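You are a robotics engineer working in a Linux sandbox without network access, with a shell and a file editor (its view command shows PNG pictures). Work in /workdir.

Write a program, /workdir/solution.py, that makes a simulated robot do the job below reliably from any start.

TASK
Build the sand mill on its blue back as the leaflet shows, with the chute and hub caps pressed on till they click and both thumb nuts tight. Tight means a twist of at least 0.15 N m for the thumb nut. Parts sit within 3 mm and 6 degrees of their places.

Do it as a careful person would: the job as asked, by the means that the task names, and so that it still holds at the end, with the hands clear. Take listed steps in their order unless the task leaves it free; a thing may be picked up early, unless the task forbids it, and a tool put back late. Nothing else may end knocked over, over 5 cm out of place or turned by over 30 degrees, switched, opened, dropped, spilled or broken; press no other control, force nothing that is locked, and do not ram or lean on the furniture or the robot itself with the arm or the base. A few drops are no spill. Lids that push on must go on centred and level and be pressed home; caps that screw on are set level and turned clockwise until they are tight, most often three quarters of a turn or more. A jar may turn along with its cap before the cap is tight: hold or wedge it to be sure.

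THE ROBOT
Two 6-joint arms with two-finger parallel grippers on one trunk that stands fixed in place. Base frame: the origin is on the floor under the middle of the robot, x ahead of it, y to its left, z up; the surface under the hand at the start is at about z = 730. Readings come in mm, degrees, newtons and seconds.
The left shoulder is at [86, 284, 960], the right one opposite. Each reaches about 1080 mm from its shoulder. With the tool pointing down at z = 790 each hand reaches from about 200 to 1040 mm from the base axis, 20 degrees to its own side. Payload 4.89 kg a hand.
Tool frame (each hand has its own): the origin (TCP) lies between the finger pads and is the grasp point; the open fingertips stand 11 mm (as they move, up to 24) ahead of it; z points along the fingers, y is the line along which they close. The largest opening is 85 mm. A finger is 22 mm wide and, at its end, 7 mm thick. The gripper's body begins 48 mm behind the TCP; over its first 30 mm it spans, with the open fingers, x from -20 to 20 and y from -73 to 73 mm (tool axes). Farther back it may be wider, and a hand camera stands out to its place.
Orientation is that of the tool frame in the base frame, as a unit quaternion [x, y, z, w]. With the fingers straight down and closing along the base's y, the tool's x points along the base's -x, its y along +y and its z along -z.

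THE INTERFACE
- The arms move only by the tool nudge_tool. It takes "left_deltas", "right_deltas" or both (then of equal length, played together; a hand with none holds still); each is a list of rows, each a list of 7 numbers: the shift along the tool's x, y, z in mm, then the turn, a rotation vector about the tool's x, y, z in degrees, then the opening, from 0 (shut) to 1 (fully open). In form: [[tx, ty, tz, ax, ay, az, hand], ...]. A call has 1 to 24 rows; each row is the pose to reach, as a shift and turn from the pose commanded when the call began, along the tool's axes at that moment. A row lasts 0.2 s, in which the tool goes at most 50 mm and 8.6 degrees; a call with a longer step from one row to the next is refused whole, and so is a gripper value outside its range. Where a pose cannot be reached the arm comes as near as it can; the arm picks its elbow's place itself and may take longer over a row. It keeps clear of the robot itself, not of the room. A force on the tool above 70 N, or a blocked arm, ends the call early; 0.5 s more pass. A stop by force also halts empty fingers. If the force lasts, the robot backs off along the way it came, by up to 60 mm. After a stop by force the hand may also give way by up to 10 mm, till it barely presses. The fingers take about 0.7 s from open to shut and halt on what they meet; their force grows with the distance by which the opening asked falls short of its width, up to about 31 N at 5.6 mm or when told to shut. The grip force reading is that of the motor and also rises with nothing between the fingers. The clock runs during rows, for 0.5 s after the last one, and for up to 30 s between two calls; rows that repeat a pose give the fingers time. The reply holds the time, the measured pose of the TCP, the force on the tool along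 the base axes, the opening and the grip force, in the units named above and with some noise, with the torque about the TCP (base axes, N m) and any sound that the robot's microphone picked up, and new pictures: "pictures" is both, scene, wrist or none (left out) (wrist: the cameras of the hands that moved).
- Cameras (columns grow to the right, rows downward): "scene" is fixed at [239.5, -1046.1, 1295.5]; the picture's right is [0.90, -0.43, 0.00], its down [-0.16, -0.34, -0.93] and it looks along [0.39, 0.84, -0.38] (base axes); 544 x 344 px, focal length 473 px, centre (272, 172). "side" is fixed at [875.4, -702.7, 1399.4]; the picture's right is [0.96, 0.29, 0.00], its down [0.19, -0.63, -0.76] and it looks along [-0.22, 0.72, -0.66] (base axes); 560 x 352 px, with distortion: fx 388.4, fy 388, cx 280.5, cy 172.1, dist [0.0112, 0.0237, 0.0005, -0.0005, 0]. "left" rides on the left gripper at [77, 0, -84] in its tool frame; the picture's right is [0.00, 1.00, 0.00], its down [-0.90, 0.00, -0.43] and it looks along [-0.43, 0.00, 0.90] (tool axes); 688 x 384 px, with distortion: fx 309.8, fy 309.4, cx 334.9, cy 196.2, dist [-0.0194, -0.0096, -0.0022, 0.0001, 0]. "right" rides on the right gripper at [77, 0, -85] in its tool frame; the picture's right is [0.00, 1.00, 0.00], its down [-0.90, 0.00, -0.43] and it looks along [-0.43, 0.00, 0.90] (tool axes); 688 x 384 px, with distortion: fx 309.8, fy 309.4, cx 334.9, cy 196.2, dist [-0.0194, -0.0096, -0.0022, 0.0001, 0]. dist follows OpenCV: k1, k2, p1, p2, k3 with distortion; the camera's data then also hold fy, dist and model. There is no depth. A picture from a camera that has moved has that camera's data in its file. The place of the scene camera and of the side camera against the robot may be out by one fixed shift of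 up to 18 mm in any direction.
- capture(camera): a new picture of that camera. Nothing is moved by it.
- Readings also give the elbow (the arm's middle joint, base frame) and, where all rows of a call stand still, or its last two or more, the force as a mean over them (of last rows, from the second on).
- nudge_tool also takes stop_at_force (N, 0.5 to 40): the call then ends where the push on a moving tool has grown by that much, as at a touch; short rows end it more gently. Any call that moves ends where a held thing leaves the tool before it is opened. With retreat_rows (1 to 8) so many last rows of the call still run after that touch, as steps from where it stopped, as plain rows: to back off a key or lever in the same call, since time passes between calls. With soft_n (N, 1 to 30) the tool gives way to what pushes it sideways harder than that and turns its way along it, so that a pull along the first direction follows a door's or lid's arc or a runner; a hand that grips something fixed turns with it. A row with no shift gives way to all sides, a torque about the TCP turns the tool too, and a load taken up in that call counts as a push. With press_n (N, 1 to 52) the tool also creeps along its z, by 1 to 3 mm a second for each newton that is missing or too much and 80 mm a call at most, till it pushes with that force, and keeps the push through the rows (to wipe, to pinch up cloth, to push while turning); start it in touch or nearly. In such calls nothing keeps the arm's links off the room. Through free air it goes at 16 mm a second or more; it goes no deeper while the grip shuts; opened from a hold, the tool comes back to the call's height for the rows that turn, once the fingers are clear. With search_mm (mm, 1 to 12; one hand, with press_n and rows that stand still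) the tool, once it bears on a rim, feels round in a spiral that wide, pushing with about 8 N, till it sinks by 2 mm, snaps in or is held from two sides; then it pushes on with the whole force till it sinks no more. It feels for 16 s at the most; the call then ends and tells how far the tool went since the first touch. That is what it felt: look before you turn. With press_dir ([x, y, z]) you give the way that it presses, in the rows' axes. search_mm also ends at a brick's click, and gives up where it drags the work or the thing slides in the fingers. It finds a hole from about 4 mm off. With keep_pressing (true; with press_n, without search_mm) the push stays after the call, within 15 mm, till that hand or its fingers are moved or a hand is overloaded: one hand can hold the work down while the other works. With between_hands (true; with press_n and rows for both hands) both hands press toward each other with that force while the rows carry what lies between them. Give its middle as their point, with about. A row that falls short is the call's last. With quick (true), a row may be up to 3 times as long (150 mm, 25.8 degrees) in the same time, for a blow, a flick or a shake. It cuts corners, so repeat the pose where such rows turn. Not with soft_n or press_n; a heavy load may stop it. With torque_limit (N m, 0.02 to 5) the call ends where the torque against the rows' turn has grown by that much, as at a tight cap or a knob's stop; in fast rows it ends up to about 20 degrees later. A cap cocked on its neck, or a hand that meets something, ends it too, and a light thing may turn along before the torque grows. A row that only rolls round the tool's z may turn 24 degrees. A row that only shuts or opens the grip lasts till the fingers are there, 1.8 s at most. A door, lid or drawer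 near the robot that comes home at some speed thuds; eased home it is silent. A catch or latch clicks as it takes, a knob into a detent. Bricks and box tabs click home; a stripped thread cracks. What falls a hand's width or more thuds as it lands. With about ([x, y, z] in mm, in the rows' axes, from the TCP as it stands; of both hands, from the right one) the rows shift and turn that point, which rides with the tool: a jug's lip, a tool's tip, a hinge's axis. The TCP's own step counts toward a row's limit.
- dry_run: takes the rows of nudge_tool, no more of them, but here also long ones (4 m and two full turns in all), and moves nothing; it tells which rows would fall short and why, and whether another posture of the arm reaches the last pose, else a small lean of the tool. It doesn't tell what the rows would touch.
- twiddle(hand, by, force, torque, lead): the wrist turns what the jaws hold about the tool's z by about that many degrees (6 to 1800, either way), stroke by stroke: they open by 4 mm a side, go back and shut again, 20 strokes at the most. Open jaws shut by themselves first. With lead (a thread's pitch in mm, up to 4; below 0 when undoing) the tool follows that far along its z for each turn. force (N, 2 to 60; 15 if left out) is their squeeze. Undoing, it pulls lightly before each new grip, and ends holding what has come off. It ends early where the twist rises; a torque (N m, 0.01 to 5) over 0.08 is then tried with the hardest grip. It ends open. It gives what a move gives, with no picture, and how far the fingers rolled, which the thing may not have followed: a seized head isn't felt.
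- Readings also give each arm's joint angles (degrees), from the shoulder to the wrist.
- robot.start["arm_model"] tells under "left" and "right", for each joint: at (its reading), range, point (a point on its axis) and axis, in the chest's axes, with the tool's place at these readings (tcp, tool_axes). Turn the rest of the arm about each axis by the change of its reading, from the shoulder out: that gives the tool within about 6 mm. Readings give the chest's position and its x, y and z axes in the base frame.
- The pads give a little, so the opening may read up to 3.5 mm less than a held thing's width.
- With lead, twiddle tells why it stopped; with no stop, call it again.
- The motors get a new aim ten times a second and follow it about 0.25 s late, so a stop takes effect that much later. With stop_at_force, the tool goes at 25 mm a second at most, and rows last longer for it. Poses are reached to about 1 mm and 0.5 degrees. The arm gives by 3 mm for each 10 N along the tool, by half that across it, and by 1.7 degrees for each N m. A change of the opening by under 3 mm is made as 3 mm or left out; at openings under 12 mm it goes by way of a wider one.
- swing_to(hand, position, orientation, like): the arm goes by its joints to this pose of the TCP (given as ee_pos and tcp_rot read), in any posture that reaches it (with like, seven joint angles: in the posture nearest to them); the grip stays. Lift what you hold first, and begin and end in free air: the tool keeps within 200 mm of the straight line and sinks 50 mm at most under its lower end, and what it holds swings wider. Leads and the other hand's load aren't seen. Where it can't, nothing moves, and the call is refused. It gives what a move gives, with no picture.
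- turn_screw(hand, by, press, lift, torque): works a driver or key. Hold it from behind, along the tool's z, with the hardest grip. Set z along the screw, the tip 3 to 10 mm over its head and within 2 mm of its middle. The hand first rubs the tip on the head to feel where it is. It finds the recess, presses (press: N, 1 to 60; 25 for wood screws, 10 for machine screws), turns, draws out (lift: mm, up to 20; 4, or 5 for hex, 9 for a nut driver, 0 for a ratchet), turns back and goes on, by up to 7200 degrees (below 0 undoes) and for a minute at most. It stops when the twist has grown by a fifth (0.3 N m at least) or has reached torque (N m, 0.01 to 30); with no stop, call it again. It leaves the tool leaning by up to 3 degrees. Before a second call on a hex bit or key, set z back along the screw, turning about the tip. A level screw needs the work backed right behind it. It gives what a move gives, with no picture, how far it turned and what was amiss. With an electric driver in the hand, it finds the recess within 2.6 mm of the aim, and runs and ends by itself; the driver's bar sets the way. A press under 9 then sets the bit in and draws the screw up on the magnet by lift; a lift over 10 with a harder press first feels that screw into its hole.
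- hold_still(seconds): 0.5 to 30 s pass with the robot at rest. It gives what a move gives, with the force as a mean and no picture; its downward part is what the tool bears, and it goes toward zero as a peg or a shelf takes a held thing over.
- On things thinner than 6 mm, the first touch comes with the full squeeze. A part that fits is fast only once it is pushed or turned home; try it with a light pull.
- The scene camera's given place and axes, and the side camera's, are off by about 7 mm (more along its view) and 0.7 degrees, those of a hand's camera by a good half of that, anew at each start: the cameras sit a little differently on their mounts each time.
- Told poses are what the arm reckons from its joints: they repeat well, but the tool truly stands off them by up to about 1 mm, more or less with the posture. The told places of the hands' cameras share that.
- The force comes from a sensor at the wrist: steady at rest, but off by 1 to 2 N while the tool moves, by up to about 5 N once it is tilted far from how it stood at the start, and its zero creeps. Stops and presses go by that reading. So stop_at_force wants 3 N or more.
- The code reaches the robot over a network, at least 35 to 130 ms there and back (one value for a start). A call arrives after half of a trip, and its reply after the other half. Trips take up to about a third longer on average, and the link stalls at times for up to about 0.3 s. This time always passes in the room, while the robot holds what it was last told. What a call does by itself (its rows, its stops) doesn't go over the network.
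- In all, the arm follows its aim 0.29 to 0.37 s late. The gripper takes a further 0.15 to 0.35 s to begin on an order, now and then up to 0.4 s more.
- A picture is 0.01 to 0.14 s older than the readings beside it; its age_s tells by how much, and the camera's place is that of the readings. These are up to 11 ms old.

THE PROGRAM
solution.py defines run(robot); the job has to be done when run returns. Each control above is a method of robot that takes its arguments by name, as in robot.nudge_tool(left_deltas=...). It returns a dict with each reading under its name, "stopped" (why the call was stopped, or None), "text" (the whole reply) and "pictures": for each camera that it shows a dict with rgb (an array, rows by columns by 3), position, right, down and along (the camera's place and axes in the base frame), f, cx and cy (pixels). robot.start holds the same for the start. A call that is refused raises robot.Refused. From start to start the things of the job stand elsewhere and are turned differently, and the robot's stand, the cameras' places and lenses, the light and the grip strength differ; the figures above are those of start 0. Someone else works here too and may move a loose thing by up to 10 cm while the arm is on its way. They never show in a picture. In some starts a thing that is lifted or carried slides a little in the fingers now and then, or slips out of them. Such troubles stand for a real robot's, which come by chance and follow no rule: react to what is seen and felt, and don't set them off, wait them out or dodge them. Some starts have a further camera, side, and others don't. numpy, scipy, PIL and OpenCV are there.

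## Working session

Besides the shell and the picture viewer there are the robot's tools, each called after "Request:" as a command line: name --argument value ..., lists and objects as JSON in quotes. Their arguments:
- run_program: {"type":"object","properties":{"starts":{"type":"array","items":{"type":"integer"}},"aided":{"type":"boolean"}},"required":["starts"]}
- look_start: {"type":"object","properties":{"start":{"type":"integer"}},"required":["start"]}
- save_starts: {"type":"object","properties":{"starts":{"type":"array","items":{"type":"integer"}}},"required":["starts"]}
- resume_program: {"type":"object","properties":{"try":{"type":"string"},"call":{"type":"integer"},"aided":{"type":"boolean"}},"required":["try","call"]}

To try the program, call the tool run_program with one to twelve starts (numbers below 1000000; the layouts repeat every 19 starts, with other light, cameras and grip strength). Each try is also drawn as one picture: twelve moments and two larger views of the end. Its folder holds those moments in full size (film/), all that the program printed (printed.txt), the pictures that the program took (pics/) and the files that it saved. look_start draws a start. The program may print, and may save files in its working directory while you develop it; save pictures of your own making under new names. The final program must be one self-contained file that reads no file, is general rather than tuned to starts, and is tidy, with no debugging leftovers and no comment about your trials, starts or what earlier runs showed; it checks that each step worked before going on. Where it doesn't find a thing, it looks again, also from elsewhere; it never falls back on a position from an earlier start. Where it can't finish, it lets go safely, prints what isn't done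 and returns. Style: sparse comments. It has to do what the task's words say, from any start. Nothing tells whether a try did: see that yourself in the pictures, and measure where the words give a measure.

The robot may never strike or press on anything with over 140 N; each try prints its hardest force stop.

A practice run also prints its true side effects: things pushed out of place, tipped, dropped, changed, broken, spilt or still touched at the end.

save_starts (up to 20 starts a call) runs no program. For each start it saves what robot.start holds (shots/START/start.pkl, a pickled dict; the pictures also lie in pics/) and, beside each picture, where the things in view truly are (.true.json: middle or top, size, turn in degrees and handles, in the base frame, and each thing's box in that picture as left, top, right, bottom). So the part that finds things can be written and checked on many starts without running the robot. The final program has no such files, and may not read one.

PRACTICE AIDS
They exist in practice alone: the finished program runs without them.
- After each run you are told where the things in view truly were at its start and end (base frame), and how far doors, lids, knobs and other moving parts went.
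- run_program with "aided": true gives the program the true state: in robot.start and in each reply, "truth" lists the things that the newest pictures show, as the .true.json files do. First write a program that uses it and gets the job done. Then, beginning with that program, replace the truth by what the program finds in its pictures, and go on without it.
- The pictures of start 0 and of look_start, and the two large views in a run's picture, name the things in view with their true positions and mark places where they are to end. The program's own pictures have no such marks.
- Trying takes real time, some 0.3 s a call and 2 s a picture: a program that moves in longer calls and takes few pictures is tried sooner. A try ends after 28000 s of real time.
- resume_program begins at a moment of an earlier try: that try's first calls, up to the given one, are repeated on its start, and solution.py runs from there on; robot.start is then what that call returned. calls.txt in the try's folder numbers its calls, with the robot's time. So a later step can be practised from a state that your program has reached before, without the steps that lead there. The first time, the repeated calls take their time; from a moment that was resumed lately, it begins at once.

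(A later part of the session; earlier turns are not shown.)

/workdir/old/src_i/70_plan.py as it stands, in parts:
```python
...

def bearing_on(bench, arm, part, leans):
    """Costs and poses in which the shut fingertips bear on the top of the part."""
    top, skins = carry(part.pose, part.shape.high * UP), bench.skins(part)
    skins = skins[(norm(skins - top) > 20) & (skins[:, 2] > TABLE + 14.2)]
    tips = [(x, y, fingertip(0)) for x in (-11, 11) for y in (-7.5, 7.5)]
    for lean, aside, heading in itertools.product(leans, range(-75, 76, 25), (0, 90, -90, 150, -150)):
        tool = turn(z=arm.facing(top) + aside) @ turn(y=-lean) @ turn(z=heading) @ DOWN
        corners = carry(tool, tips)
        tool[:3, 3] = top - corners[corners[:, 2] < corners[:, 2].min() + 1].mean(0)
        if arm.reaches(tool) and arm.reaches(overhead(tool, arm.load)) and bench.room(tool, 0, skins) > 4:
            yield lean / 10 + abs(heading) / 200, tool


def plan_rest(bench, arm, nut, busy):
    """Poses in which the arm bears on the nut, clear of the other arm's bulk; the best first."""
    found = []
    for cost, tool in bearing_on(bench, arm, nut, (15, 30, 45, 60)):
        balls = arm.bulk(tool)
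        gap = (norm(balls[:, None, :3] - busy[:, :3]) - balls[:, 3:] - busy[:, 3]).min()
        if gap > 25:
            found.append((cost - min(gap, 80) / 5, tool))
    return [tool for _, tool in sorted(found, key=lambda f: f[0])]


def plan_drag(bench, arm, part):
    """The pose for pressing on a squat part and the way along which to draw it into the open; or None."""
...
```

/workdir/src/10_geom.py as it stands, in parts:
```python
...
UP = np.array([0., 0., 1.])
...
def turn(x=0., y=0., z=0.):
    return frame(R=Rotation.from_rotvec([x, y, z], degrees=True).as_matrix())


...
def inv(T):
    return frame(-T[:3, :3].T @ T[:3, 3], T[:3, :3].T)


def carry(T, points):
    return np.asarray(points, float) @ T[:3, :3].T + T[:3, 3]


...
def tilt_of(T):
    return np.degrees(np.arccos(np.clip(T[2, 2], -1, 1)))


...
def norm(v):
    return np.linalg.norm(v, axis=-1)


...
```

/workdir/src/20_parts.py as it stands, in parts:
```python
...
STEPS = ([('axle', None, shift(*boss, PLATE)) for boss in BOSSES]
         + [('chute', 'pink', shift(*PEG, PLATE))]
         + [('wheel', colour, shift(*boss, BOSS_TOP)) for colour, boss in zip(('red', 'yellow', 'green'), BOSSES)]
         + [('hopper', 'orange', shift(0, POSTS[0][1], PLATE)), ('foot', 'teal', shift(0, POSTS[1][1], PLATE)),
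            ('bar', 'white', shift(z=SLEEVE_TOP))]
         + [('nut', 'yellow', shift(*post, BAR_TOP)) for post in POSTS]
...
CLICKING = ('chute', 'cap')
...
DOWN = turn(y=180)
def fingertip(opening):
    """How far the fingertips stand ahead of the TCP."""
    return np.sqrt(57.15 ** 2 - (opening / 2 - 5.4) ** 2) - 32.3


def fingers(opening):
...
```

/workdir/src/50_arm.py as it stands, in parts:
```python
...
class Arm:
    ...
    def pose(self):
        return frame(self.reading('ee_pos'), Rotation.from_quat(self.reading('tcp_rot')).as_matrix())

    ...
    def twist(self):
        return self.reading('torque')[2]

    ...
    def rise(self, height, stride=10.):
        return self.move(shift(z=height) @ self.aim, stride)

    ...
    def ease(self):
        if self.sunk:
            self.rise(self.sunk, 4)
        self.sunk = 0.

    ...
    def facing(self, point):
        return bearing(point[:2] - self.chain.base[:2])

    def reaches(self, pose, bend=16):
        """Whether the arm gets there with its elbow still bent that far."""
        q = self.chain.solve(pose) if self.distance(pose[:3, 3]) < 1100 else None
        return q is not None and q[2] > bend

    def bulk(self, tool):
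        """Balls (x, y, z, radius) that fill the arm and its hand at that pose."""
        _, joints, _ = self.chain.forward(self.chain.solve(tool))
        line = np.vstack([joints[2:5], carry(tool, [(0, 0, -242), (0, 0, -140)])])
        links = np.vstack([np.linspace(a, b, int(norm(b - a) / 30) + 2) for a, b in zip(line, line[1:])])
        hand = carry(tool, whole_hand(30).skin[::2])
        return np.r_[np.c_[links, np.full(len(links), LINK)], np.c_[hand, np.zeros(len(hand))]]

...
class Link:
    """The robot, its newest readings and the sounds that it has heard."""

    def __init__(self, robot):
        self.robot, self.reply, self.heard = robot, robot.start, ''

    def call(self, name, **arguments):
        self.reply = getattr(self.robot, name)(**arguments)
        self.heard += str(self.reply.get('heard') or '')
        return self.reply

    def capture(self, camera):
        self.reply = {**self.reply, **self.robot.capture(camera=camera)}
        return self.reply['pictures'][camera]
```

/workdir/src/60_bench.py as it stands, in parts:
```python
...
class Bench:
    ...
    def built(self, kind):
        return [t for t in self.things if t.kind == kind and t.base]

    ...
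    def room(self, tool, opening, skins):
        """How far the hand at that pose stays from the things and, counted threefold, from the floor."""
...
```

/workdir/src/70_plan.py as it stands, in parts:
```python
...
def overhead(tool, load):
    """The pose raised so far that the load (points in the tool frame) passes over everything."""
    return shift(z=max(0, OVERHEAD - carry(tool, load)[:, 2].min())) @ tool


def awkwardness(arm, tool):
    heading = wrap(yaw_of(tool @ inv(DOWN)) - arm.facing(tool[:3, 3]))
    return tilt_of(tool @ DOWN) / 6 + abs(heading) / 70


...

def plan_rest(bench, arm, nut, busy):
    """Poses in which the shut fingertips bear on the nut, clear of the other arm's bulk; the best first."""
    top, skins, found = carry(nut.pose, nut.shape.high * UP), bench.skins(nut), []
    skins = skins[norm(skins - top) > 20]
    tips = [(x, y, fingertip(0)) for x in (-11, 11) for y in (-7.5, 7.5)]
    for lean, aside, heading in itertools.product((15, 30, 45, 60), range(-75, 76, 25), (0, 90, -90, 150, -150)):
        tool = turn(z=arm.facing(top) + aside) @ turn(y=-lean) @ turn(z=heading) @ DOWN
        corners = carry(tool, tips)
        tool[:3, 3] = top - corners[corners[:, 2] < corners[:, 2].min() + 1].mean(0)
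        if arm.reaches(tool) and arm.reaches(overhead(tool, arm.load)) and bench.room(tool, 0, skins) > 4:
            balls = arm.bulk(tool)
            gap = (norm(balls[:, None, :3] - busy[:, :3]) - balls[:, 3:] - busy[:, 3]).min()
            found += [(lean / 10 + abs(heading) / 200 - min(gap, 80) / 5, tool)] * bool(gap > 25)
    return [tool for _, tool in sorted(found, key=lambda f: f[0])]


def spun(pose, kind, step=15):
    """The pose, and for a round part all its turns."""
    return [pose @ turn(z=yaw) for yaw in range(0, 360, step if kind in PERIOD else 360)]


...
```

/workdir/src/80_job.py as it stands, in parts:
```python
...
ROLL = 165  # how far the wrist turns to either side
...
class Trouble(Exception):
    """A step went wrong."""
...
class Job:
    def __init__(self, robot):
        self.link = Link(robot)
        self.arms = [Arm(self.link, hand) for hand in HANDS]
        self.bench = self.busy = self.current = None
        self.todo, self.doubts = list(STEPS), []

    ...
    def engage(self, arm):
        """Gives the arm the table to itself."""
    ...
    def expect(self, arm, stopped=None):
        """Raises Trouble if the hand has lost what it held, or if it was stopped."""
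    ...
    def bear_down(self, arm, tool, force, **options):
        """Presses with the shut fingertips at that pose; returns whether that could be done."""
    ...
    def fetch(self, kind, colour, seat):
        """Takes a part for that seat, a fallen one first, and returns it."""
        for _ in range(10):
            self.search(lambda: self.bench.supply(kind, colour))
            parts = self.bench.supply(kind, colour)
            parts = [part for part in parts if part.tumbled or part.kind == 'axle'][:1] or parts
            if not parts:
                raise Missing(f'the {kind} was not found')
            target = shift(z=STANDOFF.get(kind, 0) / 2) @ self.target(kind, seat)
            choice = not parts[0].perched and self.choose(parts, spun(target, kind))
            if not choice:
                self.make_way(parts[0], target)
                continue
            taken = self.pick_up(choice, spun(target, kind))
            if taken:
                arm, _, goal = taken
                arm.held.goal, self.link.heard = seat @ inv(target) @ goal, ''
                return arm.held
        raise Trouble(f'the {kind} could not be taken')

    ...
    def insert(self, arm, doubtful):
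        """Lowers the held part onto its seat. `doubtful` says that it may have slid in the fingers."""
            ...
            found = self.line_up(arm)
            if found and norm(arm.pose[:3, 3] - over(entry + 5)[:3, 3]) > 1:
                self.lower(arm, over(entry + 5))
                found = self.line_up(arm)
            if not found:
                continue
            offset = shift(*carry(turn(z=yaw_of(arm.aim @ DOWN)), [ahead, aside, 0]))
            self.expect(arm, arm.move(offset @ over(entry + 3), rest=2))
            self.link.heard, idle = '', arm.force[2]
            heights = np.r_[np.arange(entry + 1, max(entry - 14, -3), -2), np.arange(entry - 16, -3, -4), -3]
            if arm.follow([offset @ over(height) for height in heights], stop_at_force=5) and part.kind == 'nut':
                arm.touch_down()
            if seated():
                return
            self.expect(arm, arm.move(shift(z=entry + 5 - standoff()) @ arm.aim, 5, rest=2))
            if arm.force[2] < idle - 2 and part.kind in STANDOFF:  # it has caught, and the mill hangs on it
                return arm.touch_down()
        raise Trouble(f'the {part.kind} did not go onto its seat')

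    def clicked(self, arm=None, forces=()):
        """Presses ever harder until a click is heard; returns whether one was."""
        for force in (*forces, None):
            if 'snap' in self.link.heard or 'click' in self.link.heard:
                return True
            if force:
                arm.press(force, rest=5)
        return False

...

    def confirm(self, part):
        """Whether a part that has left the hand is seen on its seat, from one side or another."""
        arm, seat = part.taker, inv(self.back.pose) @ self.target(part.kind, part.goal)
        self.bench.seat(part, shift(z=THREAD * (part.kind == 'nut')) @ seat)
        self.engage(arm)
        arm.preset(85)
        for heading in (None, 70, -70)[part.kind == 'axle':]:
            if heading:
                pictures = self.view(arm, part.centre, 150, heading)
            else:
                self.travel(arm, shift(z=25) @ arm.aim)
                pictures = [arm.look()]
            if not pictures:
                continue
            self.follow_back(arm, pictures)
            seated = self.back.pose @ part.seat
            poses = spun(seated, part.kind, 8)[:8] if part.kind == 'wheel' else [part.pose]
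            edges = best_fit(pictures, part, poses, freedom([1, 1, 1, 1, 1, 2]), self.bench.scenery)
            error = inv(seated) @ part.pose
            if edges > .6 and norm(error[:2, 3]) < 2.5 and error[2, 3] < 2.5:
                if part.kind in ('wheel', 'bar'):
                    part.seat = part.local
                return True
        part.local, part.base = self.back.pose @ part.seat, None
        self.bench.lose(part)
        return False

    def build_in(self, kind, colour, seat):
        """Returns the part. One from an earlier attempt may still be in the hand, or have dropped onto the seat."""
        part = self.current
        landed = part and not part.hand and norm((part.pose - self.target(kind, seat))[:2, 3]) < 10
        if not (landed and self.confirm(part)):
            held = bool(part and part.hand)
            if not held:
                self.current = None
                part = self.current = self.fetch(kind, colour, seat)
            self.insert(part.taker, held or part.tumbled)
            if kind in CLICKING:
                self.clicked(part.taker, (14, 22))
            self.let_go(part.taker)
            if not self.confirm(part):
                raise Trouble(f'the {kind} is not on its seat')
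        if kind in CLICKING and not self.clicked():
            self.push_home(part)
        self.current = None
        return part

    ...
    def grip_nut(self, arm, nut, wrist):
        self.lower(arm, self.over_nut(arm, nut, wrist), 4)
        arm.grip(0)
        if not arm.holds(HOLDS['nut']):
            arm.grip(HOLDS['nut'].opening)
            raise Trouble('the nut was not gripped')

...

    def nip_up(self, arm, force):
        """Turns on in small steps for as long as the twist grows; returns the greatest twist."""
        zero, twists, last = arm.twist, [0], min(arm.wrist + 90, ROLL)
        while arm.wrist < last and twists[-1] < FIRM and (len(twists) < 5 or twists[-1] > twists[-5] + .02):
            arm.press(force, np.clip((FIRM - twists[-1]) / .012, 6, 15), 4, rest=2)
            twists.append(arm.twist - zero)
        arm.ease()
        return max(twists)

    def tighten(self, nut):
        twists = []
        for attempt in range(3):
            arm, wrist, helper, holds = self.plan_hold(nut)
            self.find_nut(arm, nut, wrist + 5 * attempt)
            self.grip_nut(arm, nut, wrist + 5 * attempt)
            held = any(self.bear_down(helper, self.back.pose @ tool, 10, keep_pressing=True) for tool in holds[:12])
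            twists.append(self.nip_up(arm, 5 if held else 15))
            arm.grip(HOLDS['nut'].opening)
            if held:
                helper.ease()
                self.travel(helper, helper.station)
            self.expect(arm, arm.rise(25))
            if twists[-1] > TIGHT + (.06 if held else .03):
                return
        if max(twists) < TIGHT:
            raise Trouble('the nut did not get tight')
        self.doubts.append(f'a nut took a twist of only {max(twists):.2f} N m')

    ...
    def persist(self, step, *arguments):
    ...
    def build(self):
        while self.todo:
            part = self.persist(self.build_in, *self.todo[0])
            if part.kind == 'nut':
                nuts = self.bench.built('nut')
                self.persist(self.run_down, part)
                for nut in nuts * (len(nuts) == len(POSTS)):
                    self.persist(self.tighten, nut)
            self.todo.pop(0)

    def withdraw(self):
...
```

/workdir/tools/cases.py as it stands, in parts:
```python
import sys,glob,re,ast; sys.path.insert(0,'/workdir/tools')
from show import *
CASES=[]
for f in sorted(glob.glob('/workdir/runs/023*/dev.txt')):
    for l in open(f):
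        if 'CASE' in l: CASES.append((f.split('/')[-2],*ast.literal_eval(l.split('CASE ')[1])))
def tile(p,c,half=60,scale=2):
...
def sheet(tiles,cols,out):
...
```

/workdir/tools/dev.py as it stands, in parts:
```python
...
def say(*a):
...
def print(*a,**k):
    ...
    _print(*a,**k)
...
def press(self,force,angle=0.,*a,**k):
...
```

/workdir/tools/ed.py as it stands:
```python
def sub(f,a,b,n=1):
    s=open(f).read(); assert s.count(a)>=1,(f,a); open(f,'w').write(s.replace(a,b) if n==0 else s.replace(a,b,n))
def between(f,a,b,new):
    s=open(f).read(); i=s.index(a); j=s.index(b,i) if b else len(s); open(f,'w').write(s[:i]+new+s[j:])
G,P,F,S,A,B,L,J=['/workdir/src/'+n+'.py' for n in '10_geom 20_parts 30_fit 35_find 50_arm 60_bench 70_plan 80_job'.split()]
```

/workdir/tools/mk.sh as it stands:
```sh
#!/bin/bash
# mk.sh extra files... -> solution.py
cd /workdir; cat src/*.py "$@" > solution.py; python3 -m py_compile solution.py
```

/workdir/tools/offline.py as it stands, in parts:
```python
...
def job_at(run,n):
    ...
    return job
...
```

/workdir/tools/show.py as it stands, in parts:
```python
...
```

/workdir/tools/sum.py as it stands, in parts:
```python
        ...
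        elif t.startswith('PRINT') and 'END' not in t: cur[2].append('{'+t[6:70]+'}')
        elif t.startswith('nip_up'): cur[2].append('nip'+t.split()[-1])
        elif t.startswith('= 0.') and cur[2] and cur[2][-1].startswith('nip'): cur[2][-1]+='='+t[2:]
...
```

```bash
cd /workdir && cat > /tmp/e.py <<'E'
exec(open('/workdir/tools/ed.py').read())
between(A,'''    """The robot, its newest readings and the sounds that it has heard."""''',"    def capture",'''    """The robot, its newest readings, and how many parts it has heard click home and not pop off again."""

    def __init__(self, robot):
        self.robot, self.reply, self.clicks = robot, robot.start, 0

    def call(self, name, **arguments):
        self.reply = getattr(self.robot, name)(**arguments)
        heard = str(self.reply.get('heard'))
        self.clicks += heard.count('snap') - heard.count('pop')
        return self.reply

''')
between(L,"def plan_rest(","def spun(",'''def bearing_on(bench, arm, part, leans):
    """Costs and poses in which the shut fingertips bear on the top of the part."""
    top, skins = carry(part.pose, part.shape.high * UP), bench.skins(part)
    skins = skins[norm(skins - top) > 20]
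    tips = [(x, y, fingertip(0)) for x in (-11, 11) for y in (-7.5, 7.5)]
    for lean, aside, heading in itertools.product(leans, range(-75, 76, 25), (0, 90, -90, 150, -150)):
        tool = turn(z=arm.facing(top) + aside) @ turn(y=-lean) @ turn(z=heading) @ DOWN
        corners = carry(tool, tips)
        tool[:3, 3] = top - corners[corners[:, 2] < corners[:, 2].min() + 1].mean(0)
        if arm.reaches(tool) and arm.reaches(overhead(tool, arm.load)) and bench.room(tool, 0, skins) > 4:
            yield lean / 10 + abs(heading) / 200, tool


def plan_rest(bench, arm, nut, busy):
    """Poses in which the arm bears on the nut, clear of the other arm's bulk; the best first."""
    found = []
    for cost, tool in bearing_on(bench, arm, nut, (15, 30, 45, 60)):
        balls = arm.bulk(tool)
        gap = (norm(balls[:, None, :3] - busy[:, :3]) - balls[:, 3:] - busy[:, 3]).min()
        if gap > 25:
            found.append((cost - min(gap, 80) / 5, tool))
    return [tool for _, tool in sorted(found, key=lambda f: f[0])]


''')
sub(J,"                arm.held.goal, self.link.heard = seat @ inv(target) @ goal, ''\n","                arm.held.goal = seat @ inv(target) @ goal\n")
sub(J,"            self.link.heard, idle = '', arm.force[2]\n","            idle = arm.force[2]\n")
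between(J,"    def clicked(","    def confirm(",'''    def click_in(self, arm, forces):
        """Presses ever harder until a click is heard."""
        before = self.link.clicks
        for force in forces:
            if self.link.clicks <= before:
                arm.press(force, rest=5)

    def push_home(self, part):
        """Presses on top of a seated part with the shut fingers."""
        poses = [(cost + awkwardness(arm, tool) + (arm is not self.busy), arm, tool)
                 for arm in self.arms for cost, tool in bearing_on(self.bench, arm, part, (0, 15, 30, 45))]
        for _, arm, tool in sorted(poses, key=lambda pose: pose[0])[:12]:
            self.engage(arm)
            if self.bear_down(arm, tool, 4):
                self.click_in(arm, (20, 32))
                arm.ease()
                return self.expect(arm, arm.rise(20))
        raise Trouble(f'the {part.kind} cannot be pressed on')

    def secure(self):
        """While a click is owing, goes over the chute and the caps, the newest first. A cap may have come off."""
        steps = [(step, part) for step, part in self.done if part.kind in CLICKING]
        for step, part in steps[::-1] * 2:
            if self.link.clicks >= len(steps):
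                return
            if part.kind == 'cap' and not self.confirm(part):
                self.done.remove((step, part))
                return self.todo.insert(0, step)
            self.push_home(part)
        if self.link.clicks < len(steps):
            self.doubts.append(f'a click was not heard after pressing on the {steps[-1][1].kind}')
            self.link.clicks = len(steps)

''')
sub(J,"                self.clicked(part.taker, (14, 22))\n","                self.click_in(part.taker, (14, 22))\n")
sub(J,"""        if kind in CLICKING and not self.clicked():
            self.push_home(part)
""","")
sub(J,"self.todo, self.doubts = list(STEPS), []","self.todo, self.done, self.doubts = list(STEPS), [], []")
sub(J,"            self.todo.pop(0)\n","            self.done.append((self.todo.pop(0), part))\n            self.persist(self.secure)\n")
sub(J,'''    def nip_up(self, arm, force):
        """Turns on in small steps for as long as the twist grows; returns the greatest twist."""
        zero, twists, last = arm.twist, [0], min(arm.wrist + 90, ROLL)
''','''    def nip_up(self, arm, force, zero):
        """Turns on in small steps for as long as the twist grows; returns the greatest twist."""
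        twists, last = [0], min(arm.wrist + 90, ROLL)
''')
sub(J,"""            self.grip_nut(arm, nut, wrist + 5 * attempt)
""","""            idle = arm.twist
            self.grip_nut(arm, nut, wrist + 5 * attempt)
            idle = (idle + arm.twist) / 2
""")
sub(J,"self.nip_up(arm, 5 if held else 15)","self.nip_up(arm, 5 if held else 15, idle)")
E
python3 /tmp/e.py; sed -n '/^traced(Job/,$p' tools/dev.py
```

```text
traced(Job,'calibrate','survey','inspect','put_aside','place_back','push_home','confirm','tighten','nip_up','run_down','gauge','bear_down','plan_hold','recover','find_back','make_way','reach_for','look_for','set_down','feel_for')
traced(Bench,'lose')
_loc=locate
def locate(*a):
    s,t=_loc(*a); say(' locate',f'{s:.2f}',t.kind,t.centre.round(1),f'tilt {tilt_of(t.pose):.0f}'); return s,t
_init=Job.__init__
def init(self,robot):
    _init(self,robot); DEV['job']=self
    if DEV.get('resume'):
        run_,call=DEV['resume']; ck=pickle.load(open(f'/workdir/runs/{run_}/ck{call}.pkl','rb')); things=[]
        for k,c,p,h,s in ck['things']: t=Thing(k,c,p); t.hand,t.seat=h,s; things.append(t)
        self.bench=Bench([t for t in things if t.kind=='back'][0]); self.bench.things=things; self.bench.origin=ck['origin']; self.todo=STEPS[-ck['todo']:]
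        [self.bench.seat(t,t.seat) for t in things if t.seat is not None]; self.link.reply=DEV['now']
        for a,d in zip(self.arms,ck['arms']): a.__dict__.update(d)
        self.busy=self.arms[ck['busy']]; self.prepare=lambda:None
Job.__init__=init
_run=run
def run(robot):
    robot=DEV['robot']=Logged(robot)
    if DEV.get('resume'):
        import glob
        DEV['now']=robot.start; robot.n=DEV['resume'][1]
        robot.start=pickle.load(open(DEV.get('first_from') or f'/workdir/runs/{DEV["resume"][0]}/first.pkl','rb'))
    DEV['first']={}; pickle.dump(robot.start,open('first.pkl','wb'))
    try: _run(robot)
    except KeyboardInterrupt: DEV['job'].withdraw()
    except Exception: say(traceback.format_exc()); print('EXC',traceback.format_exc()[-100:])
    print('END',len(DEV['job'].todo),'left; t',round(robot.t),'real',round(time.time()-T0))
```

```bash
cd /workdir && python3 - <<'E'
exec(open('/workdir/tools/ed.py').read())
sub(A,"self.clicks += heard.count('snap') - heard.count('pop')","self.clicks = max(0, self.clicks + heard.count('snap') - heard.count('pop'))")
sub('/workdir/tools/sum.py',"cur[2].append('nip'+t.split()[-1])","cur[2].append('nip'+t.split()[2])")
E
cat > /tmp/np.py <<'E'

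_ci=Job.click_in
def click_in(self,arm,forces):
    if arm.held and len(self.done) in (3,13): return say('SKIP press')
    return _ci(self,arm,forces)
Job.click_in=click_in
E
tools/mk.sh tools/dev.py /tmp/np.py; python3 -c "import solution" && cat > /tmp/q.py <<'E'
import sys; sys.path.insert(0,'/workdir/tools')
from offline import *
for run,n in (('030_start228',119),('030_start234',119),('030_start229',40)):
    job=job_at(run,n)
    for part in job.bench.built('cap')+job.bench.built('chute'):
        t=time.time(); poses=sorted([(cost+awkwardness(arm,tool),arm.hand,tilt_of(tool@DOWN)) for arm in job.arms for cost,tool in bearing_on(job.bench,arm,part,(0,15,30,45))]); print(run,part.kind,len(poses),poses[:1],round(time.time()-t,1))
E
python3 /tmp/q.py
```

```text
030_start228 cap 263 [(np.float64(0.0), 'left', np.float64(0.0))] 1.2
030_start228 cap 259 [(np.float64(0.0), 'right', np.float64(0.0))] 1.1
030_start228 chute 182 [(np.float64(0.0), 'left', np.float64(0.0))] 1.7
030_start234 cap 267 [(np.float64(0.0), 'left', np.float64(0.0))] 1.1
030_start234 chute 181 [(np.float64(0.0), 'left', np.float64(0.0))] 1.6
```

Request:
run_program --starts '[238,239,240,245]' --aided true

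```text
start 238: the program ran to its end; ended at 1209 s after 707 calls; force stops 0; side effects: none; picture: runs/031_start238/film.png
truly, at the start (base frame, mm): sand mill back middle [825.0, -21.0, 762.0], turned -16.0 degrees; cross bar middle [769.0, -245.0, 748.0], turned -89.0 degrees; steel axle middle [673.0, 341.0, 760.0], turned -90.0 degrees; red paddle wheel middle [825.0, 176.0, 749.0], turned 147.0 degrees; steel axle middle [673.0, 291.0, 760.0], turned -90.0 degrees; yellow paddle wheel middle [846.0, 341.0, 749.0], turned -73.0 degrees; steel axle middle [673.0, 241.0, 760.0], turned -90.0 degrees; green paddle wheel middle [751.0, 273.0, 749.0], turned 173.0 degrees; sand hopper middle [854.0, -334.0, 754.0], turned -99.0 degrees; mill foot middle [781.0, -364.0, 754.0], turned -89.0 degrees; hub cap middle [849.0, 265.0, 740.0], turned 176.0 degrees; hub cap middle [749.0, 160.0, 740.0], turned 110.0 degrees; hub cap middle [690.0, 153.0, 740.0], turned 17.0 degrees; sand chute middle [718.0, -402.0, 751.0], turned -89.0 degrees; thumb nut middle [689.0, -323.0, 741.0], turned -33.0 degrees; thumb nut middle [673.0, -391.0, 741.0], turned -89.0 degrees
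truly, at the end (base frame, mm): sand mill back middle [762.0, -25.0, 762.0], turned -20.0 degrees; cross bar middle [750.0, -30.0, 782.0], turned -19.0 degrees; steel axle middle [752.0, -91.0, 761.0], turned -113.0 degrees; red paddle wheel middle [787.0, 6.0, 758.0], turned 70.0 degrees; steel axle middle [745.0, -34.0, 761.0], turned -109.0 degrees; yellow paddle wheel middle [745.0, -33.0, 758.0], turned -146.0 degrees; steel axle middle [786.0, 7.0, 761.0], turned -110.0 degrees; green paddle wheel middle [752.0, -92.0, 758.0], turned 154.0 degrees; sand hopper middle [795.0, 66.0, 755.0], turned -19.0 degrees; mill foot middle [726.0, -128.0, 755.0], turned -19.0 degrees; hub cap middle [786.0, 7.0, 788.0], turned 165.0 degrees; hub cap middle [744.0, -33.0, 788.0], turned 163.0 degrees; hub cap middle [751.0, -91.0, 788.0], turned 79.0 degrees; sand chute middle [743.0, 19.0, 752.0], turned -20.0 degrees; thumb nut middle [763.0, 68.0, 789.0], turned 26.0 degrees; thumb nut middle [698.0, -115.0, 789.0], turned -114.0 degrees
Trying again: the blue back is not to be seen.
Trying again: the blue back is not to be seen.
Trying again: the blue back is not to be seen.
Trying again: the blue back is not to be seen.
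Trying again: the left arm was stopped: stopped in row 16 (left hand): the force on the tool changed by as muc
END 0 left; t 1209 real 2641

start 239: the program ran to its end; ended at 1084 s after 548 calls; force stops 0; side effects: none; picture: runs/031_start239/film.png
truly, at the start (base frame, mm): sand mill back middle [744.0, -26.0, 762.0], turned -133.0 degrees; cross bar middle [768.0, -242.0, 748.0], turned -90.0 degrees; steel axle middle [673.0, 341.0, 760.0], turned -90.0 degrees; red paddle wheel middle [826.0, 231.0, 749.0], turned 48.0 degrees; steel axle middle [673.0, 291.0, 760.0], turned -90.0 degrees; yellow paddle wheel middle [773.0, 366.0, 749.0], turned 164.0 degrees; steel axle middle [673.0, 241.0, 760.0], turned -90.0 degrees; green paddle wheel middle [724.0, 260.0, 749.0], turned 113.0 degrees; sand hopper middle [948.0, -342.0, 750.0], turned -84.0 degrees; mill foot middle [778.0, -360.0, 754.0], turned -90.0 degrees; hub cap middle [890.0, 254.0, 740.0], turned 15.0 degrees; hub cap middle [751.0, 153.0, 740.0], turned -168.0 degrees; hub cap middle [710.0, 150.0, 740.0], turned 3.0 degrees; sand chute middle [715.0, -397.0, 751.0], turned -90.0 degrees; thumb nut middle [670.0, -326.0, 741.0], turned -90.0 degrees; thumb nut middle [670.0, -386.0, 741.0], turned -90.0 degrees
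truly, at the end (base frame, mm): sand mill back middle [743.0, -27.0, 762.0], turned -134.0 degrees; cross bar middle [743.0, -13.0, 782.0], turned -133.0 degrees; steel axle middle [686.0, 10.0, 761.0], turned -118.0 degrees; red paddle wheel middle [761.0, -61.0, 758.0], turned -14.0 degrees; steel axle middle [742.0, -7.0, 761.0], turned -103.0 degrees; yellow paddle wheel middle [742.0, -6.0, 758.0], turned 46.0 degrees; steel axle middle [762.0, -61.0, 761.0], turned -103.0 degrees; green paddle wheel middle [686.0, 11.0, 758.0], turned 106.0 degrees; sand hopper middle [813.0, -93.0, 755.0], turned -134.0 degrees; mill foot middle [663.0, 49.0, 755.0], turned -134.0 degrees; hub cap middle [763.0, -61.0, 788.0], turned -22.0 degrees; hub cap middle [743.0, -7.0, 788.0], turned -108.0 degrees; hub cap middle [687.0, 10.0, 788.0], turned 65.0 degrees; sand chute middle [791.0, -27.0, 752.0], turned -134.0 degrees; thumb nut middle [687.0, 69.0, 789.0], turned -58.0 degrees; thumb nut middle [828.0, -65.0, 789.0], turned -115.0 degrees
END 0 left; t 1084 real 2501

start 240: the program ran to its end; ended at 1061 s after 578 calls; force stops 0; side effects: none; picture: runs/031_start240/film.png
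truly, at the start (base frame, mm): sand mill back middle [919.0, 71.0, 762.0], turned 69.0 degrees; cross bar middle [878.0, -137.0, 748.0], turned 86.0 degrees; steel axle middle [773.0, 441.0, 760.0], turned -90.0 degrees; red paddle wheel middle [943.0, 291.0, 749.0], turned -90.0 degrees; steel axle middle [773.0, 391.0, 760.0], turned -90.0 degrees; yellow paddle wheel middle [928.0, 427.0, 749.0], turned -1.0 degrees; steel axle middle [773.0, 341.0, 760.0], turned -90.0 degrees; green paddle wheel middle [848.0, 368.0, 749.0], turned -42.0 degrees; sand hopper middle [941.0, -258.0, 754.0], turned -88.0 degrees; mill foot middle [871.0, -256.0, 754.0], turned -88.0 degrees; hub cap middle [838.0, 464.0, 740.0], turned 37.0 degrees; hub cap middle [874.0, 252.0, 740.0], turned 35.0 degrees; hub cap middle [778.0, 201.0, 736.0], turned -118.0 degrees; sand chute middle [809.0, -296.0, 751.0], turned -88.0 degrees; thumb nut middle [817.0, -218.0, 741.0], turned -22.0 degrees; thumb nut middle [763.0, -287.0, 741.0], turned -88.0 degrees
truly, at the end (base frame, mm): sand mill back middle [787.0, 70.0, 762.0], turned 24.0 degrees; cross bar middle [782.0, 58.0, 782.0], turned 24.0 degrees; steel axle middle [782.0, 110.0, 761.0], turned -110.0 degrees; red paddle wheel middle [782.0, 111.0, 758.0], turned -66.0 degrees; steel axle middle [780.0, 52.0, 761.0], turned -111.0 degrees; yellow paddle wheel middle [779.0, 52.0, 758.0], turned -36.0 degrees; steel axle middle [825.0, 15.0, 761.0], turned -125.0 degrees; green paddle wheel middle [825.0, 16.0, 758.0], turned -66.0 degrees; sand hopper middle [747.0, 159.0, 755.0], turned 24.0 degrees; mill foot middle [832.0, -29.0, 755.0], turned 24.0 degrees; hub cap middle [780.0, 51.0, 788.0], turned -58.0 degrees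; hub cap middle [825.0, 15.0, 788.0], turned 101.0 degrees; hub cap middle [782.0, 110.0, 788.0], turned -135.0 degrees; sand chute middle [742.0, 89.0, 752.0], turned 24.0 degrees; thumb nut middle [722.0, 138.0, 789.0], turned -85.0 degrees; thumb nut middle [802.0, -39.0, 789.0], turned -71.0 degrees
END 0 left; t 1061 real 2371

start 245: the program ran to its end; ended at 1003 s after 571 calls; force stops 0; side effects: none; picture: runs/031_start245/film.png
truly, at the start (base frame, mm): sand mill back middle [862.0, 86.0, 762.0], turned 84.0 degrees; cross bar middle [864.0, -103.0, 748.0], turned -88.0 degrees; steel axle middle [773.0, 491.0, 760.0], turned -90.0 degrees; red paddle wheel middle [943.0, 341.0, 749.0], turned -90.0 degrees; steel axle middle [773.0, 441.0, 760.0], turned -90.0 degrees; yellow paddle wheel middle [972.0, 503.0, 749.0], turned -133.0 degrees; steel axle middle [773.0, 391.0, 760.0], turned -90.0 degrees; green paddle wheel middle [857.0, 467.0, 749.0], turned -53.0 degrees; sand hopper middle [955.0, -197.0, 754.0], turned 6.0 degrees; mill foot middle [878.0, -222.0, 754.0], turned -88.0 degrees; hub cap middle [813.0, 389.0, 740.0], turned -1.0 degrees; hub cap middle [823.0, 240.0, 736.0], turned 22.0 degrees; hub cap middle [821.0, 311.0, 740.0], turned -173.0 degrees; sand chute middle [815.0, -261.0, 751.0], turned -88.0 degrees; thumb nut middle [813.0, -177.0, 741.0], turned 39.0 degrees; thumb nut middle [770.0, -251.0, 741.0], turned -88.0 degrees
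truly, at the end (base frame, mm): sand mill back middle [781.0, 110.0, 762.0], turned 12.0 degrees; cross bar middle [773.0, 99.0, 782.0], turned 12.0 degrees; red paddle wheel middle [784.0, 150.0, 758.0], turned -78.0 degrees; yellow paddle wheel middle [770.0, 93.0, 758.0], turned 133.0 degrees; green paddle wheel middle [806.0, 48.0, 758.0], turned -78.0 degrees; sand hopper middle [760.0, 205.0, 755.0], turned 13.0 degrees; mill foot middle [804.0, 3.0, 755.0], turned 12.0 degrees; hub cap middle [784.0, 149.0, 788.0], turned -17.0 degrees; hub cap middle [770.0, 93.0, 788.0], turned -11.0 degrees; hub cap middle [807.0, 48.0, 788.0], turned -115.0 degrees; sand chute middle [741.0, 138.0, 752.0], turned 12.0 degrees; thumb nut middle [773.0, 0.0, 789.0], turned 3.0 degrees; thumb nut middle [731.0, 189.0, 789.0], turned -167.0 degrees
END 0 left; t 1002 real 2341
```

```bash
cd /workdir; python3 tools/sum.py 031_start238 031_start239 031_start240 031_start245; n=$(grep -n "not to be seen" runs/031_start238/dev.txt | head -1 | cut -d: -f1); sed -n "$((n-45)),$((n+3))p" runs/031_start238/dev.txt | sed 's/ t[0-9]* r[0-9]*\]/]/; s/  */ /g' | cut -c1-170
```

```text
== 031_start238
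prep:147 {Trying again: the blue back is not to be seen.} {Trying again: the blue back is not to be seen.} {Trying again: the blue back is not to be seen.} {Trying again: the blue back is not to be seen.} | axle:37 gauge | axle:22 | axle:17 {Trying again: the left arm was stopped: stopped in row 16 (left } | axle:25 gauge | chute:33 push_home <snap> | wheel:24 | wheel:22 | wheel:24 | hopper:23 | foot:22 | bar:22 | nut:76 | nut:126 nip5=0.29 nip5=0.30 | cap:25 <snap> | cap:32 push_home <snap> | cap:30 <snap >
== 031_start239
prep:34 | axle:22 | axle:22 | axle:22 | chute:31 push_home <snap> | wheel:24 | wheel:22 | wheel:22 | hopper:23 | foot:22 | bar:22 | nut:75 | nut:122 nip5=0.34 nip5=0.30 | cap:24 <snap> | cap:31 push_home <snap> | cap:30 <snap>
== 031_start240
prep:59 put_aside | axle:22 | axle:22 | axle:22 | chute:31 push_home <snap> | wheel:24 | wheel:22 | wheel:22 | hopper:23 | foot:23 | bar:22 | nut:77 | nut:123 nip5=0.35 nip5=0.24 | cap:24 <snap> | cap:32 push_home <snap> | cap:30 <snap>
== 031_start245
prep:43 | axle:22 | axle:22 | axle:22 | chute:31 push_home <snap> | wheel:24 | wheel:22 | wheel:22 | hopper:24 | foot:24 | bar:22 | nut:77 | nut:128 nip5=0.29 nip5=0.32 | cap:25 <snap> | cap:31 push_home <snap> | cap:32 <snap>sed: invalid option -- '2'
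Usage: sed [OPTION]... {script-only-if-no-other-script} [input-file]...

  -n, --quiet, --silent
                 suppress automatic printing of pattern space
      --debug
                 annotate program execution
  -e script, --expression=script
                 add the script to the commands to be executed
  -f script-file, --file=script-file
                 add the contents of script-file to the commands to be executed
  --follow-symlinks
                 follow symlinks when processing in place
  -i[SUFFIX], --in-place[=SUFFIX]
                 edit files in place (makes backup if SUFFIX supplied)
  -l N, --line-length=N
                 specify the desired line-wrap length for the 'l' command
  --posix
                 disable all GNU extensions.
  -E, -r, --regexp-extended
                 use extended regular expressions in the script
                 (for portability use POSIX -E).
  -s, --separate
                 consider files as separate rather than as a single,
                 continuous long stream.
      --sandbox
                 operate in sandbox mode (disable e/r/w commands).
  -u, --unbuffered
                 load minimal amounts of data from the input files and flush
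                 the output buffers more often
  -z, --null-data
                 separate lines by NUL characters
      --help     display this help and exit
      --version  output version information and exit

If no -e, --expression, -f, or --file option is given, then the first
non-option argument is taken as the sed script to interpret.  All
remaining arguments are names of input files; if no input files are
specified, then the standard input is read.

GNU sed home page: <https://www.gnu.org/software/sed/>.
General help using GNU software: <https://www.gnu.org/gethelp/>.
```

```bash
cd /workdir && awk '/STEP 3 /{exit} {print}' runs/031_start238/dev.txt | sed 's/ t[0-9]* r[0-9]*\]/]/; s/  */ /g' | cut -c1-140 | awk 'NR<42 || NR>70' | head -130
```

```text
[0] find_back
[2] survey ((-45 -290 330) (0 -120 380) (0 120 380) (-25 290 330))
[3] calibrate r
[5] fit fit_back p3 back [-0. -0. 0. 0. 0. -0.] s0.73/1096
[12] fit calibrate p7 back [3.1 1. 0. 0. 0. 0.2] s0.93/4064
[17] calibrate l
[19] fit fit_back p10 back [-0.2 -0.1 0. 0. 0. 0.1] s0.49/1056
[21] fit fit_back p11 back [ 0.1 -0. 0. 0. 0. 0.1] s0.41/1110
[23] fit fit_back p12 back [-0.4 -0. 0. 0. 0. -0.1] s0.51/1104
[25] fit fit_back p13 back [-2.6 0.1 0. 0. 0. 1.1] s0.55/948
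[32] fit calibrate p17 back [ 5.4 -9. 0. 0. 0. -0. ] s0.89/3707
[34] fit fit_back p18 back [ 0.2 -2.4 0. 0. 0. 0.7] s0.45/1050
[36] fit fit_back p19 back [ 0.6 -0.1 0. 0. 0. 0.4] s0.43/1110
[38] fit fit_back p20 back [-4.7 0. 0. 0. 0. -0. ] s0.49/1105
[40] fit fit_back p21 back [-0. 0. 0. 0. 0. -0.] s0.55/963
[40] PRINT Trying again: the blue back is not to be seen.
[40] recover False
[42] survey ((-45 -290 330) (0 -120 380) (0 120 380) (-25 290 330))
[48] calibrate l
[50] fit fit_back p24 back [-0.1 -2.9 0. 0. 0. 1.1] s0.50/1048
[52] fit fit_back p25 back [ 0.5 -0.2 0. 0. 0. 0.4] s0.43/1109
[54] fit fit_back p26 back [-0. 0. 0. 0. 0. 0.] s0.49/1105
[56] fit fit_back p27 back [-0.5 -0. 0. 0. 0. 0.1] s0.55/963
[56] PRINT Trying again: the blue back is not to be seen.
[56] recover True
[58] survey ((-45 -290 330) (0 -120 380) (0 120 380) (-25 290 330))
[64] calibrate l
[66] fit fit_back p30 back [-0.4 -2.3 0. 0. 0. 1.1] s0.49/1051
[68] fit fit_back p31 back [ 1.2 -2.5 0. 0. 0. 0.9] s0.42/1111
[70] fit fit_back p32 back [-0.2 -1. 0. 0. 0. -0.4] s0.51/1104
[72] fit fit_back p33 back [-0.7 0. 0. 0. 0. 0.2] s0.55/967
[79] fit calibrate p37 back [ 5.2 -8.2 0. 0. 0. -0.1] s0.88/3738
[81] fit fit_back p38 back [ 1.7 -0.3 0. 0. 0. -1.4] s0.40/1049
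[83] fit fit_back p39 back [ 0.8 -0.4 0. 0. 0. 0.7] s0.43/1111
[85] fit fit_back p40 back [-4.6 0. 0. 0. 0. 0. ] s0.51/1104
[87] fit fit_back p41 back [-0.5 -0. 0. 0. 0. 0.2] s0.54/967
[87] PRINT Trying again: the blue back is not to be seen.
[87] recover False
[89] survey ((-45 -290 330) (0 -120 380) (0 120 380) (-25 290 330))
[95] calibrate l
[97] fit fit_back p44 back [ 2.1 -0.3 0. 0. 0. -1.3] s0.39/1053
[147] plan l axle 0.1 lean 0 head 2/-6 goal lean 0 w6 0.4s
[147] inspect l stand[672.3 240.6 734. 90.3] [672.3 240.6 788.8 26.6]
[149] fit shows p65 stand [ 0.4 -1.1 0. 0. 0. 0. ] s0.88 
[149] fit trace_rim p65 rim [ 0.5 1.5 0. 0. 0. -0. ] s0.82 
[149] = True
[149] plan l axle 0.1 lean 0 head 2/-6 goal lean 0 w6 0.0s
[149] reach_for l stand[673.4 241. 734. 90.3] [673.4 241. 788.8 14. ] 22
[152] fit shows p66 stand [0.4 0.7 0. 0. 0. 0. ] s0.90 
[153] = True
[158] ~inhand p67 steel axle [-0.9 -0.3 29.3] tilt 0 believed [ 0. 0. 29.] 0
[158] held p67 [-0.7 -0.1 -0.4 -0. 0. -0. ] s0.91/47 w6.0
[158] fit fit_back p67 back [-0.1 -0.3 0. 0. 0. 0. ] s0.96/1065
[161] ~inhand p68 steel axle [-1.4 -0.8 28.4] tilt 1 believed [-0.7 -0.1 28.6] 0
[161] held p68 [ 0.1 -0.2 0. 0.1 0. 0. ] s0.89/55 w6.0
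[161] fit line_up p68 back [ 0. 0.2 0. 0. 0. -0. ] s0.97/905
[164] ~inhand p69 steel axle [-1.5 -0.7 29.4] tilt 0 believed [-0.6 -0.3 28.7] 0
[164] held p69 [ 0.7 0.1 0.4 0. -0. 0. ] s0.79/53 w6.0
[164] fit line_up p69 back [ 0.3 0.2 0. 0. 0. -0.1] s0.95/867
[165] gauge l
[170] press 3 0 -> z798.0 j6 -15.5 F[-0.5 -0.4 3. ] Tz 0.0 w6.0 
[174] ~inhand p70 steel axle [-1. -0.4 28.7] tilt 0 believed [ 0. 0. 29.3] 0
[174] held p70 [-0.6 -0.2 -0.3 0. -0. 0. ] s0.63/51 w6.0
[174] fit line_up p70 back [ 0. -0.3 0. 0. 0. -0. ] s0.95/907
[176] ~inhand p71 steel axle [-1. -0.4 28.7] tilt 0 believed [-0.6 -0.2 29. ] 0
[176] held p71 [ 0.1 0. 0.1 0. -0. -0. ] s0.62/50 w6.0
[176] fit line_up p71 back [0. 0. 0. 0. 0. 0.] s0.96/907
[179] ~inhand p72 steel axle [-0.9 -0.9 28.8] tilt 0 believed [-0.5 -0.1 29.1] 0
[179] held p72 [ 0.5 -0. 0.1 -0. 0. 0. ] s0.52/52 w6.0
[179] fit line_up p72 back [-0.1 0.2 0. 0. 0. 0. ] s0.95/842
[179] let_go at [11.1 38. 4.9 0.4 0. 90.1]
[181] confirm axle[789.6 10.2 734.9 69.5]
[184] ~true p73 steel axle [790.0, 9.0, 761.0] yaw -111.0 tilt 0 [735.0, 787.0]
[184] fit fit_back p73 back [ 0.7 -0.4 0. 0. 0. 0. ] s0.95/633 axle s0.94/96
[184] fit confirm p73 axle [ 0.2 0.1 -0. 0.2 -0. -0. ] s0.92 seat error [ 0.3 0.2 0.1 -0. 0.5 -0. ]
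[184] = True
[184] STEP 1 axle None
[184] plan l axle 0.1 lean 0 head -3/-2 goal lean 0 w6 0.0s
[184] inspect l stand[672. 290.6 734. 90.3] [672. 290.6 788.8 26.6]
[186] fit shows p74 stand [ 0.5 -0.9 0. 0. 0. 0. ] s0.83 
[186] fit trace_rim p74 rim [-0.2 0.3 0. 0. 0. -0. ] s0.85 
[186] = True
[186] plan l axle 0.1 lean 0 head -3/-2 goal lean 0 w6 0.0s
[186] reach_for l stand[673. 291. 734. 90.3] [673. 291. 788.8 0. ] 22
[189] fit shows p75 stand [0.3 0. 0. 0. 0. 0. ] s0.89 
[190] = True
[195] ~inhand p76 steel axle [-0.8 0.2 29.3] tilt 0 believed [ 0. 0. 29.] 0
[195] held p76 [-0.4 0. -0.3 -0. 0. -0. ] s0.94/47 w6.0
[195] fit fit_back p76 back [-0.5 0.3 0. 0. 0. 0. ] s0.96/1028 axle s0.84/96
[198] ~inhand p77 steel axle [-0.6 -0.3 29.6] tilt 0 believed [-0.4 0. 28.8] 0
[198] held p77 [ 0.1 -0.2 0. 0.1 0. -0. ] s0.85/52 w6.0
[198] fit line_up p77 back [-0.2 0.1 0. 0. 0. -0. ] s0.95/903 axle s0.94/87
[201] ~inhand p78 steel axle [ 0. -0.2 29.3] tilt 0 believed [-0.3 -0.2 28.8] 0
[201] held p78 [-0.1 0. 0. -0. -0. 0. ] s0.69/51 w6.0
[201] fit line_up p78 back [0.4 0. 0. 0. 0. 0. ] s0.96/839 axle s0.92/74
[201] let_go at [-13.7 -14.3 5.7 -0.1 -0.1 90.2]
[203] confirm axle[748.4 -30.2 735.7 69.6]
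[206] ~true p79 steel axle [748.0, -30.0, 761.0] yaw -110.0 tilt 0 [735.0, 787.0]
[206] fit fit_back p79 back [ 0. -0.1 0. 0. 0. 0. ] s0.95/998 axle s0.85/96 axle s0.72/96
[206] fit confirm p79 axle [ 0.2 -0. -0. 0.4 -0.2 0. ] s0.76 seat error [ 0.3 -0. -0. 0.5 0. 0. ]
[206] = True
[206] STEP 2 axle None
[206] plan l axle 0.1 lean 0 head -7/1 goal lean 0 w6 0.1s
[206] inspect l stand[671.8 340.6 734. 90.3] [671.8 340.6 788.8 26.6]
[208] fit shows p80 stand [ 0.8 -1.2 0. 0. 0. 0. ] s0.88 
[208] fit trace_rim p80 rim [ 0.2 1.8 0. 0. 0. -0. ] s0.89 
[208] = True
[208] plan l axle 0.1 lean 0 head -7/1 goal lean 0 w6 0.1s
[208] reach_for l stand[673.1 341.4 734. 90.3] [673.1 341.4 788.8 90. ] 22
[211] fit shows p81 stand [-0. 0. 0. 0. 0. 0.] s0.91 
[212] = True
[217] ~inhand p82 steel axle [-0.6 -0.8 44. ] tilt 1 believed [ 0. 0. 29.] 0
[217] held p82 [-0.1 -0.2 -0. -0. -0. 0. ] s0.67/52 w6.0
[217] fit fit_back p82 back [-0.4 -0.1 0. 0. 0. 0.1] s0.97/956 axle s0.95/96 axle s0.88/96
[219] PRINT Trying again: the left arm was stopped: stopped in row 16 (left hand): the force on the tool changed by as much as was asked; th
[219] recover False
[223] STEP 2 axle None
[225] ~inhand p83 steel axle [ 0.3 -0.8 44. ] tilt 1 believed [-0.1 -0.2 29. ] 0
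[225] held p83 [ 0. 0. -0. -0. 0. -0.] s0.62/50 w6.0
[225] fit fit_back p83 back [ 0.4 -0.2 0. 0. 0. 0.1] s0.97/963 axle s0.95/96 axle s0.95/96
[226] gauge l
[230] press 3 0 -> z812.4 j6 -8.0 F[-0.2 0.1 2.9] Tz 0.0 w6.0 
[234] ~inhand p84 steel axle [ 0. -0.2 43. ] tilt 1 believed [ 0. 0. 43.7] 0
[234] held p84 [-0.1 -0. -0.1 -0. 0. 0. ] s0.92/76 w6.0
[234] fit line_up p84 back [-0.1 0.3 0. 0. 0. -0.1] s0.94/788 axle s0.94/96 axle s0.94/96
[237] ~inhand p85 steel axle [ 0.5 -0.5 43.3] tilt 1 believed [-0.1 -0. 43.5] 0
[237] held p85 [ 0. -0. 0.1 -0. -0. 0. ] s0.90/78 w6.0
[237] fit line_up p85 back [ 0.1 -0.2 0. 0. 0. 0. ] s0.94/780 axle s0.93/96 axle s0.93/96
[240] ~inhand p86 steel axle [-0.2 -0.8 43.8] tilt 1 believed [-0.1 -0.1 43.6] 0
[240] held p86 [-0.1 0. -0.1 0. 0. -0. ] s0.93/76 w6.0
```

```bash
cd /workdir && python3 tools/show.py 031_start238 0.8 3 1 2 3 4r 5 6 7 8 9 && echo ok
```

```text
ok
```

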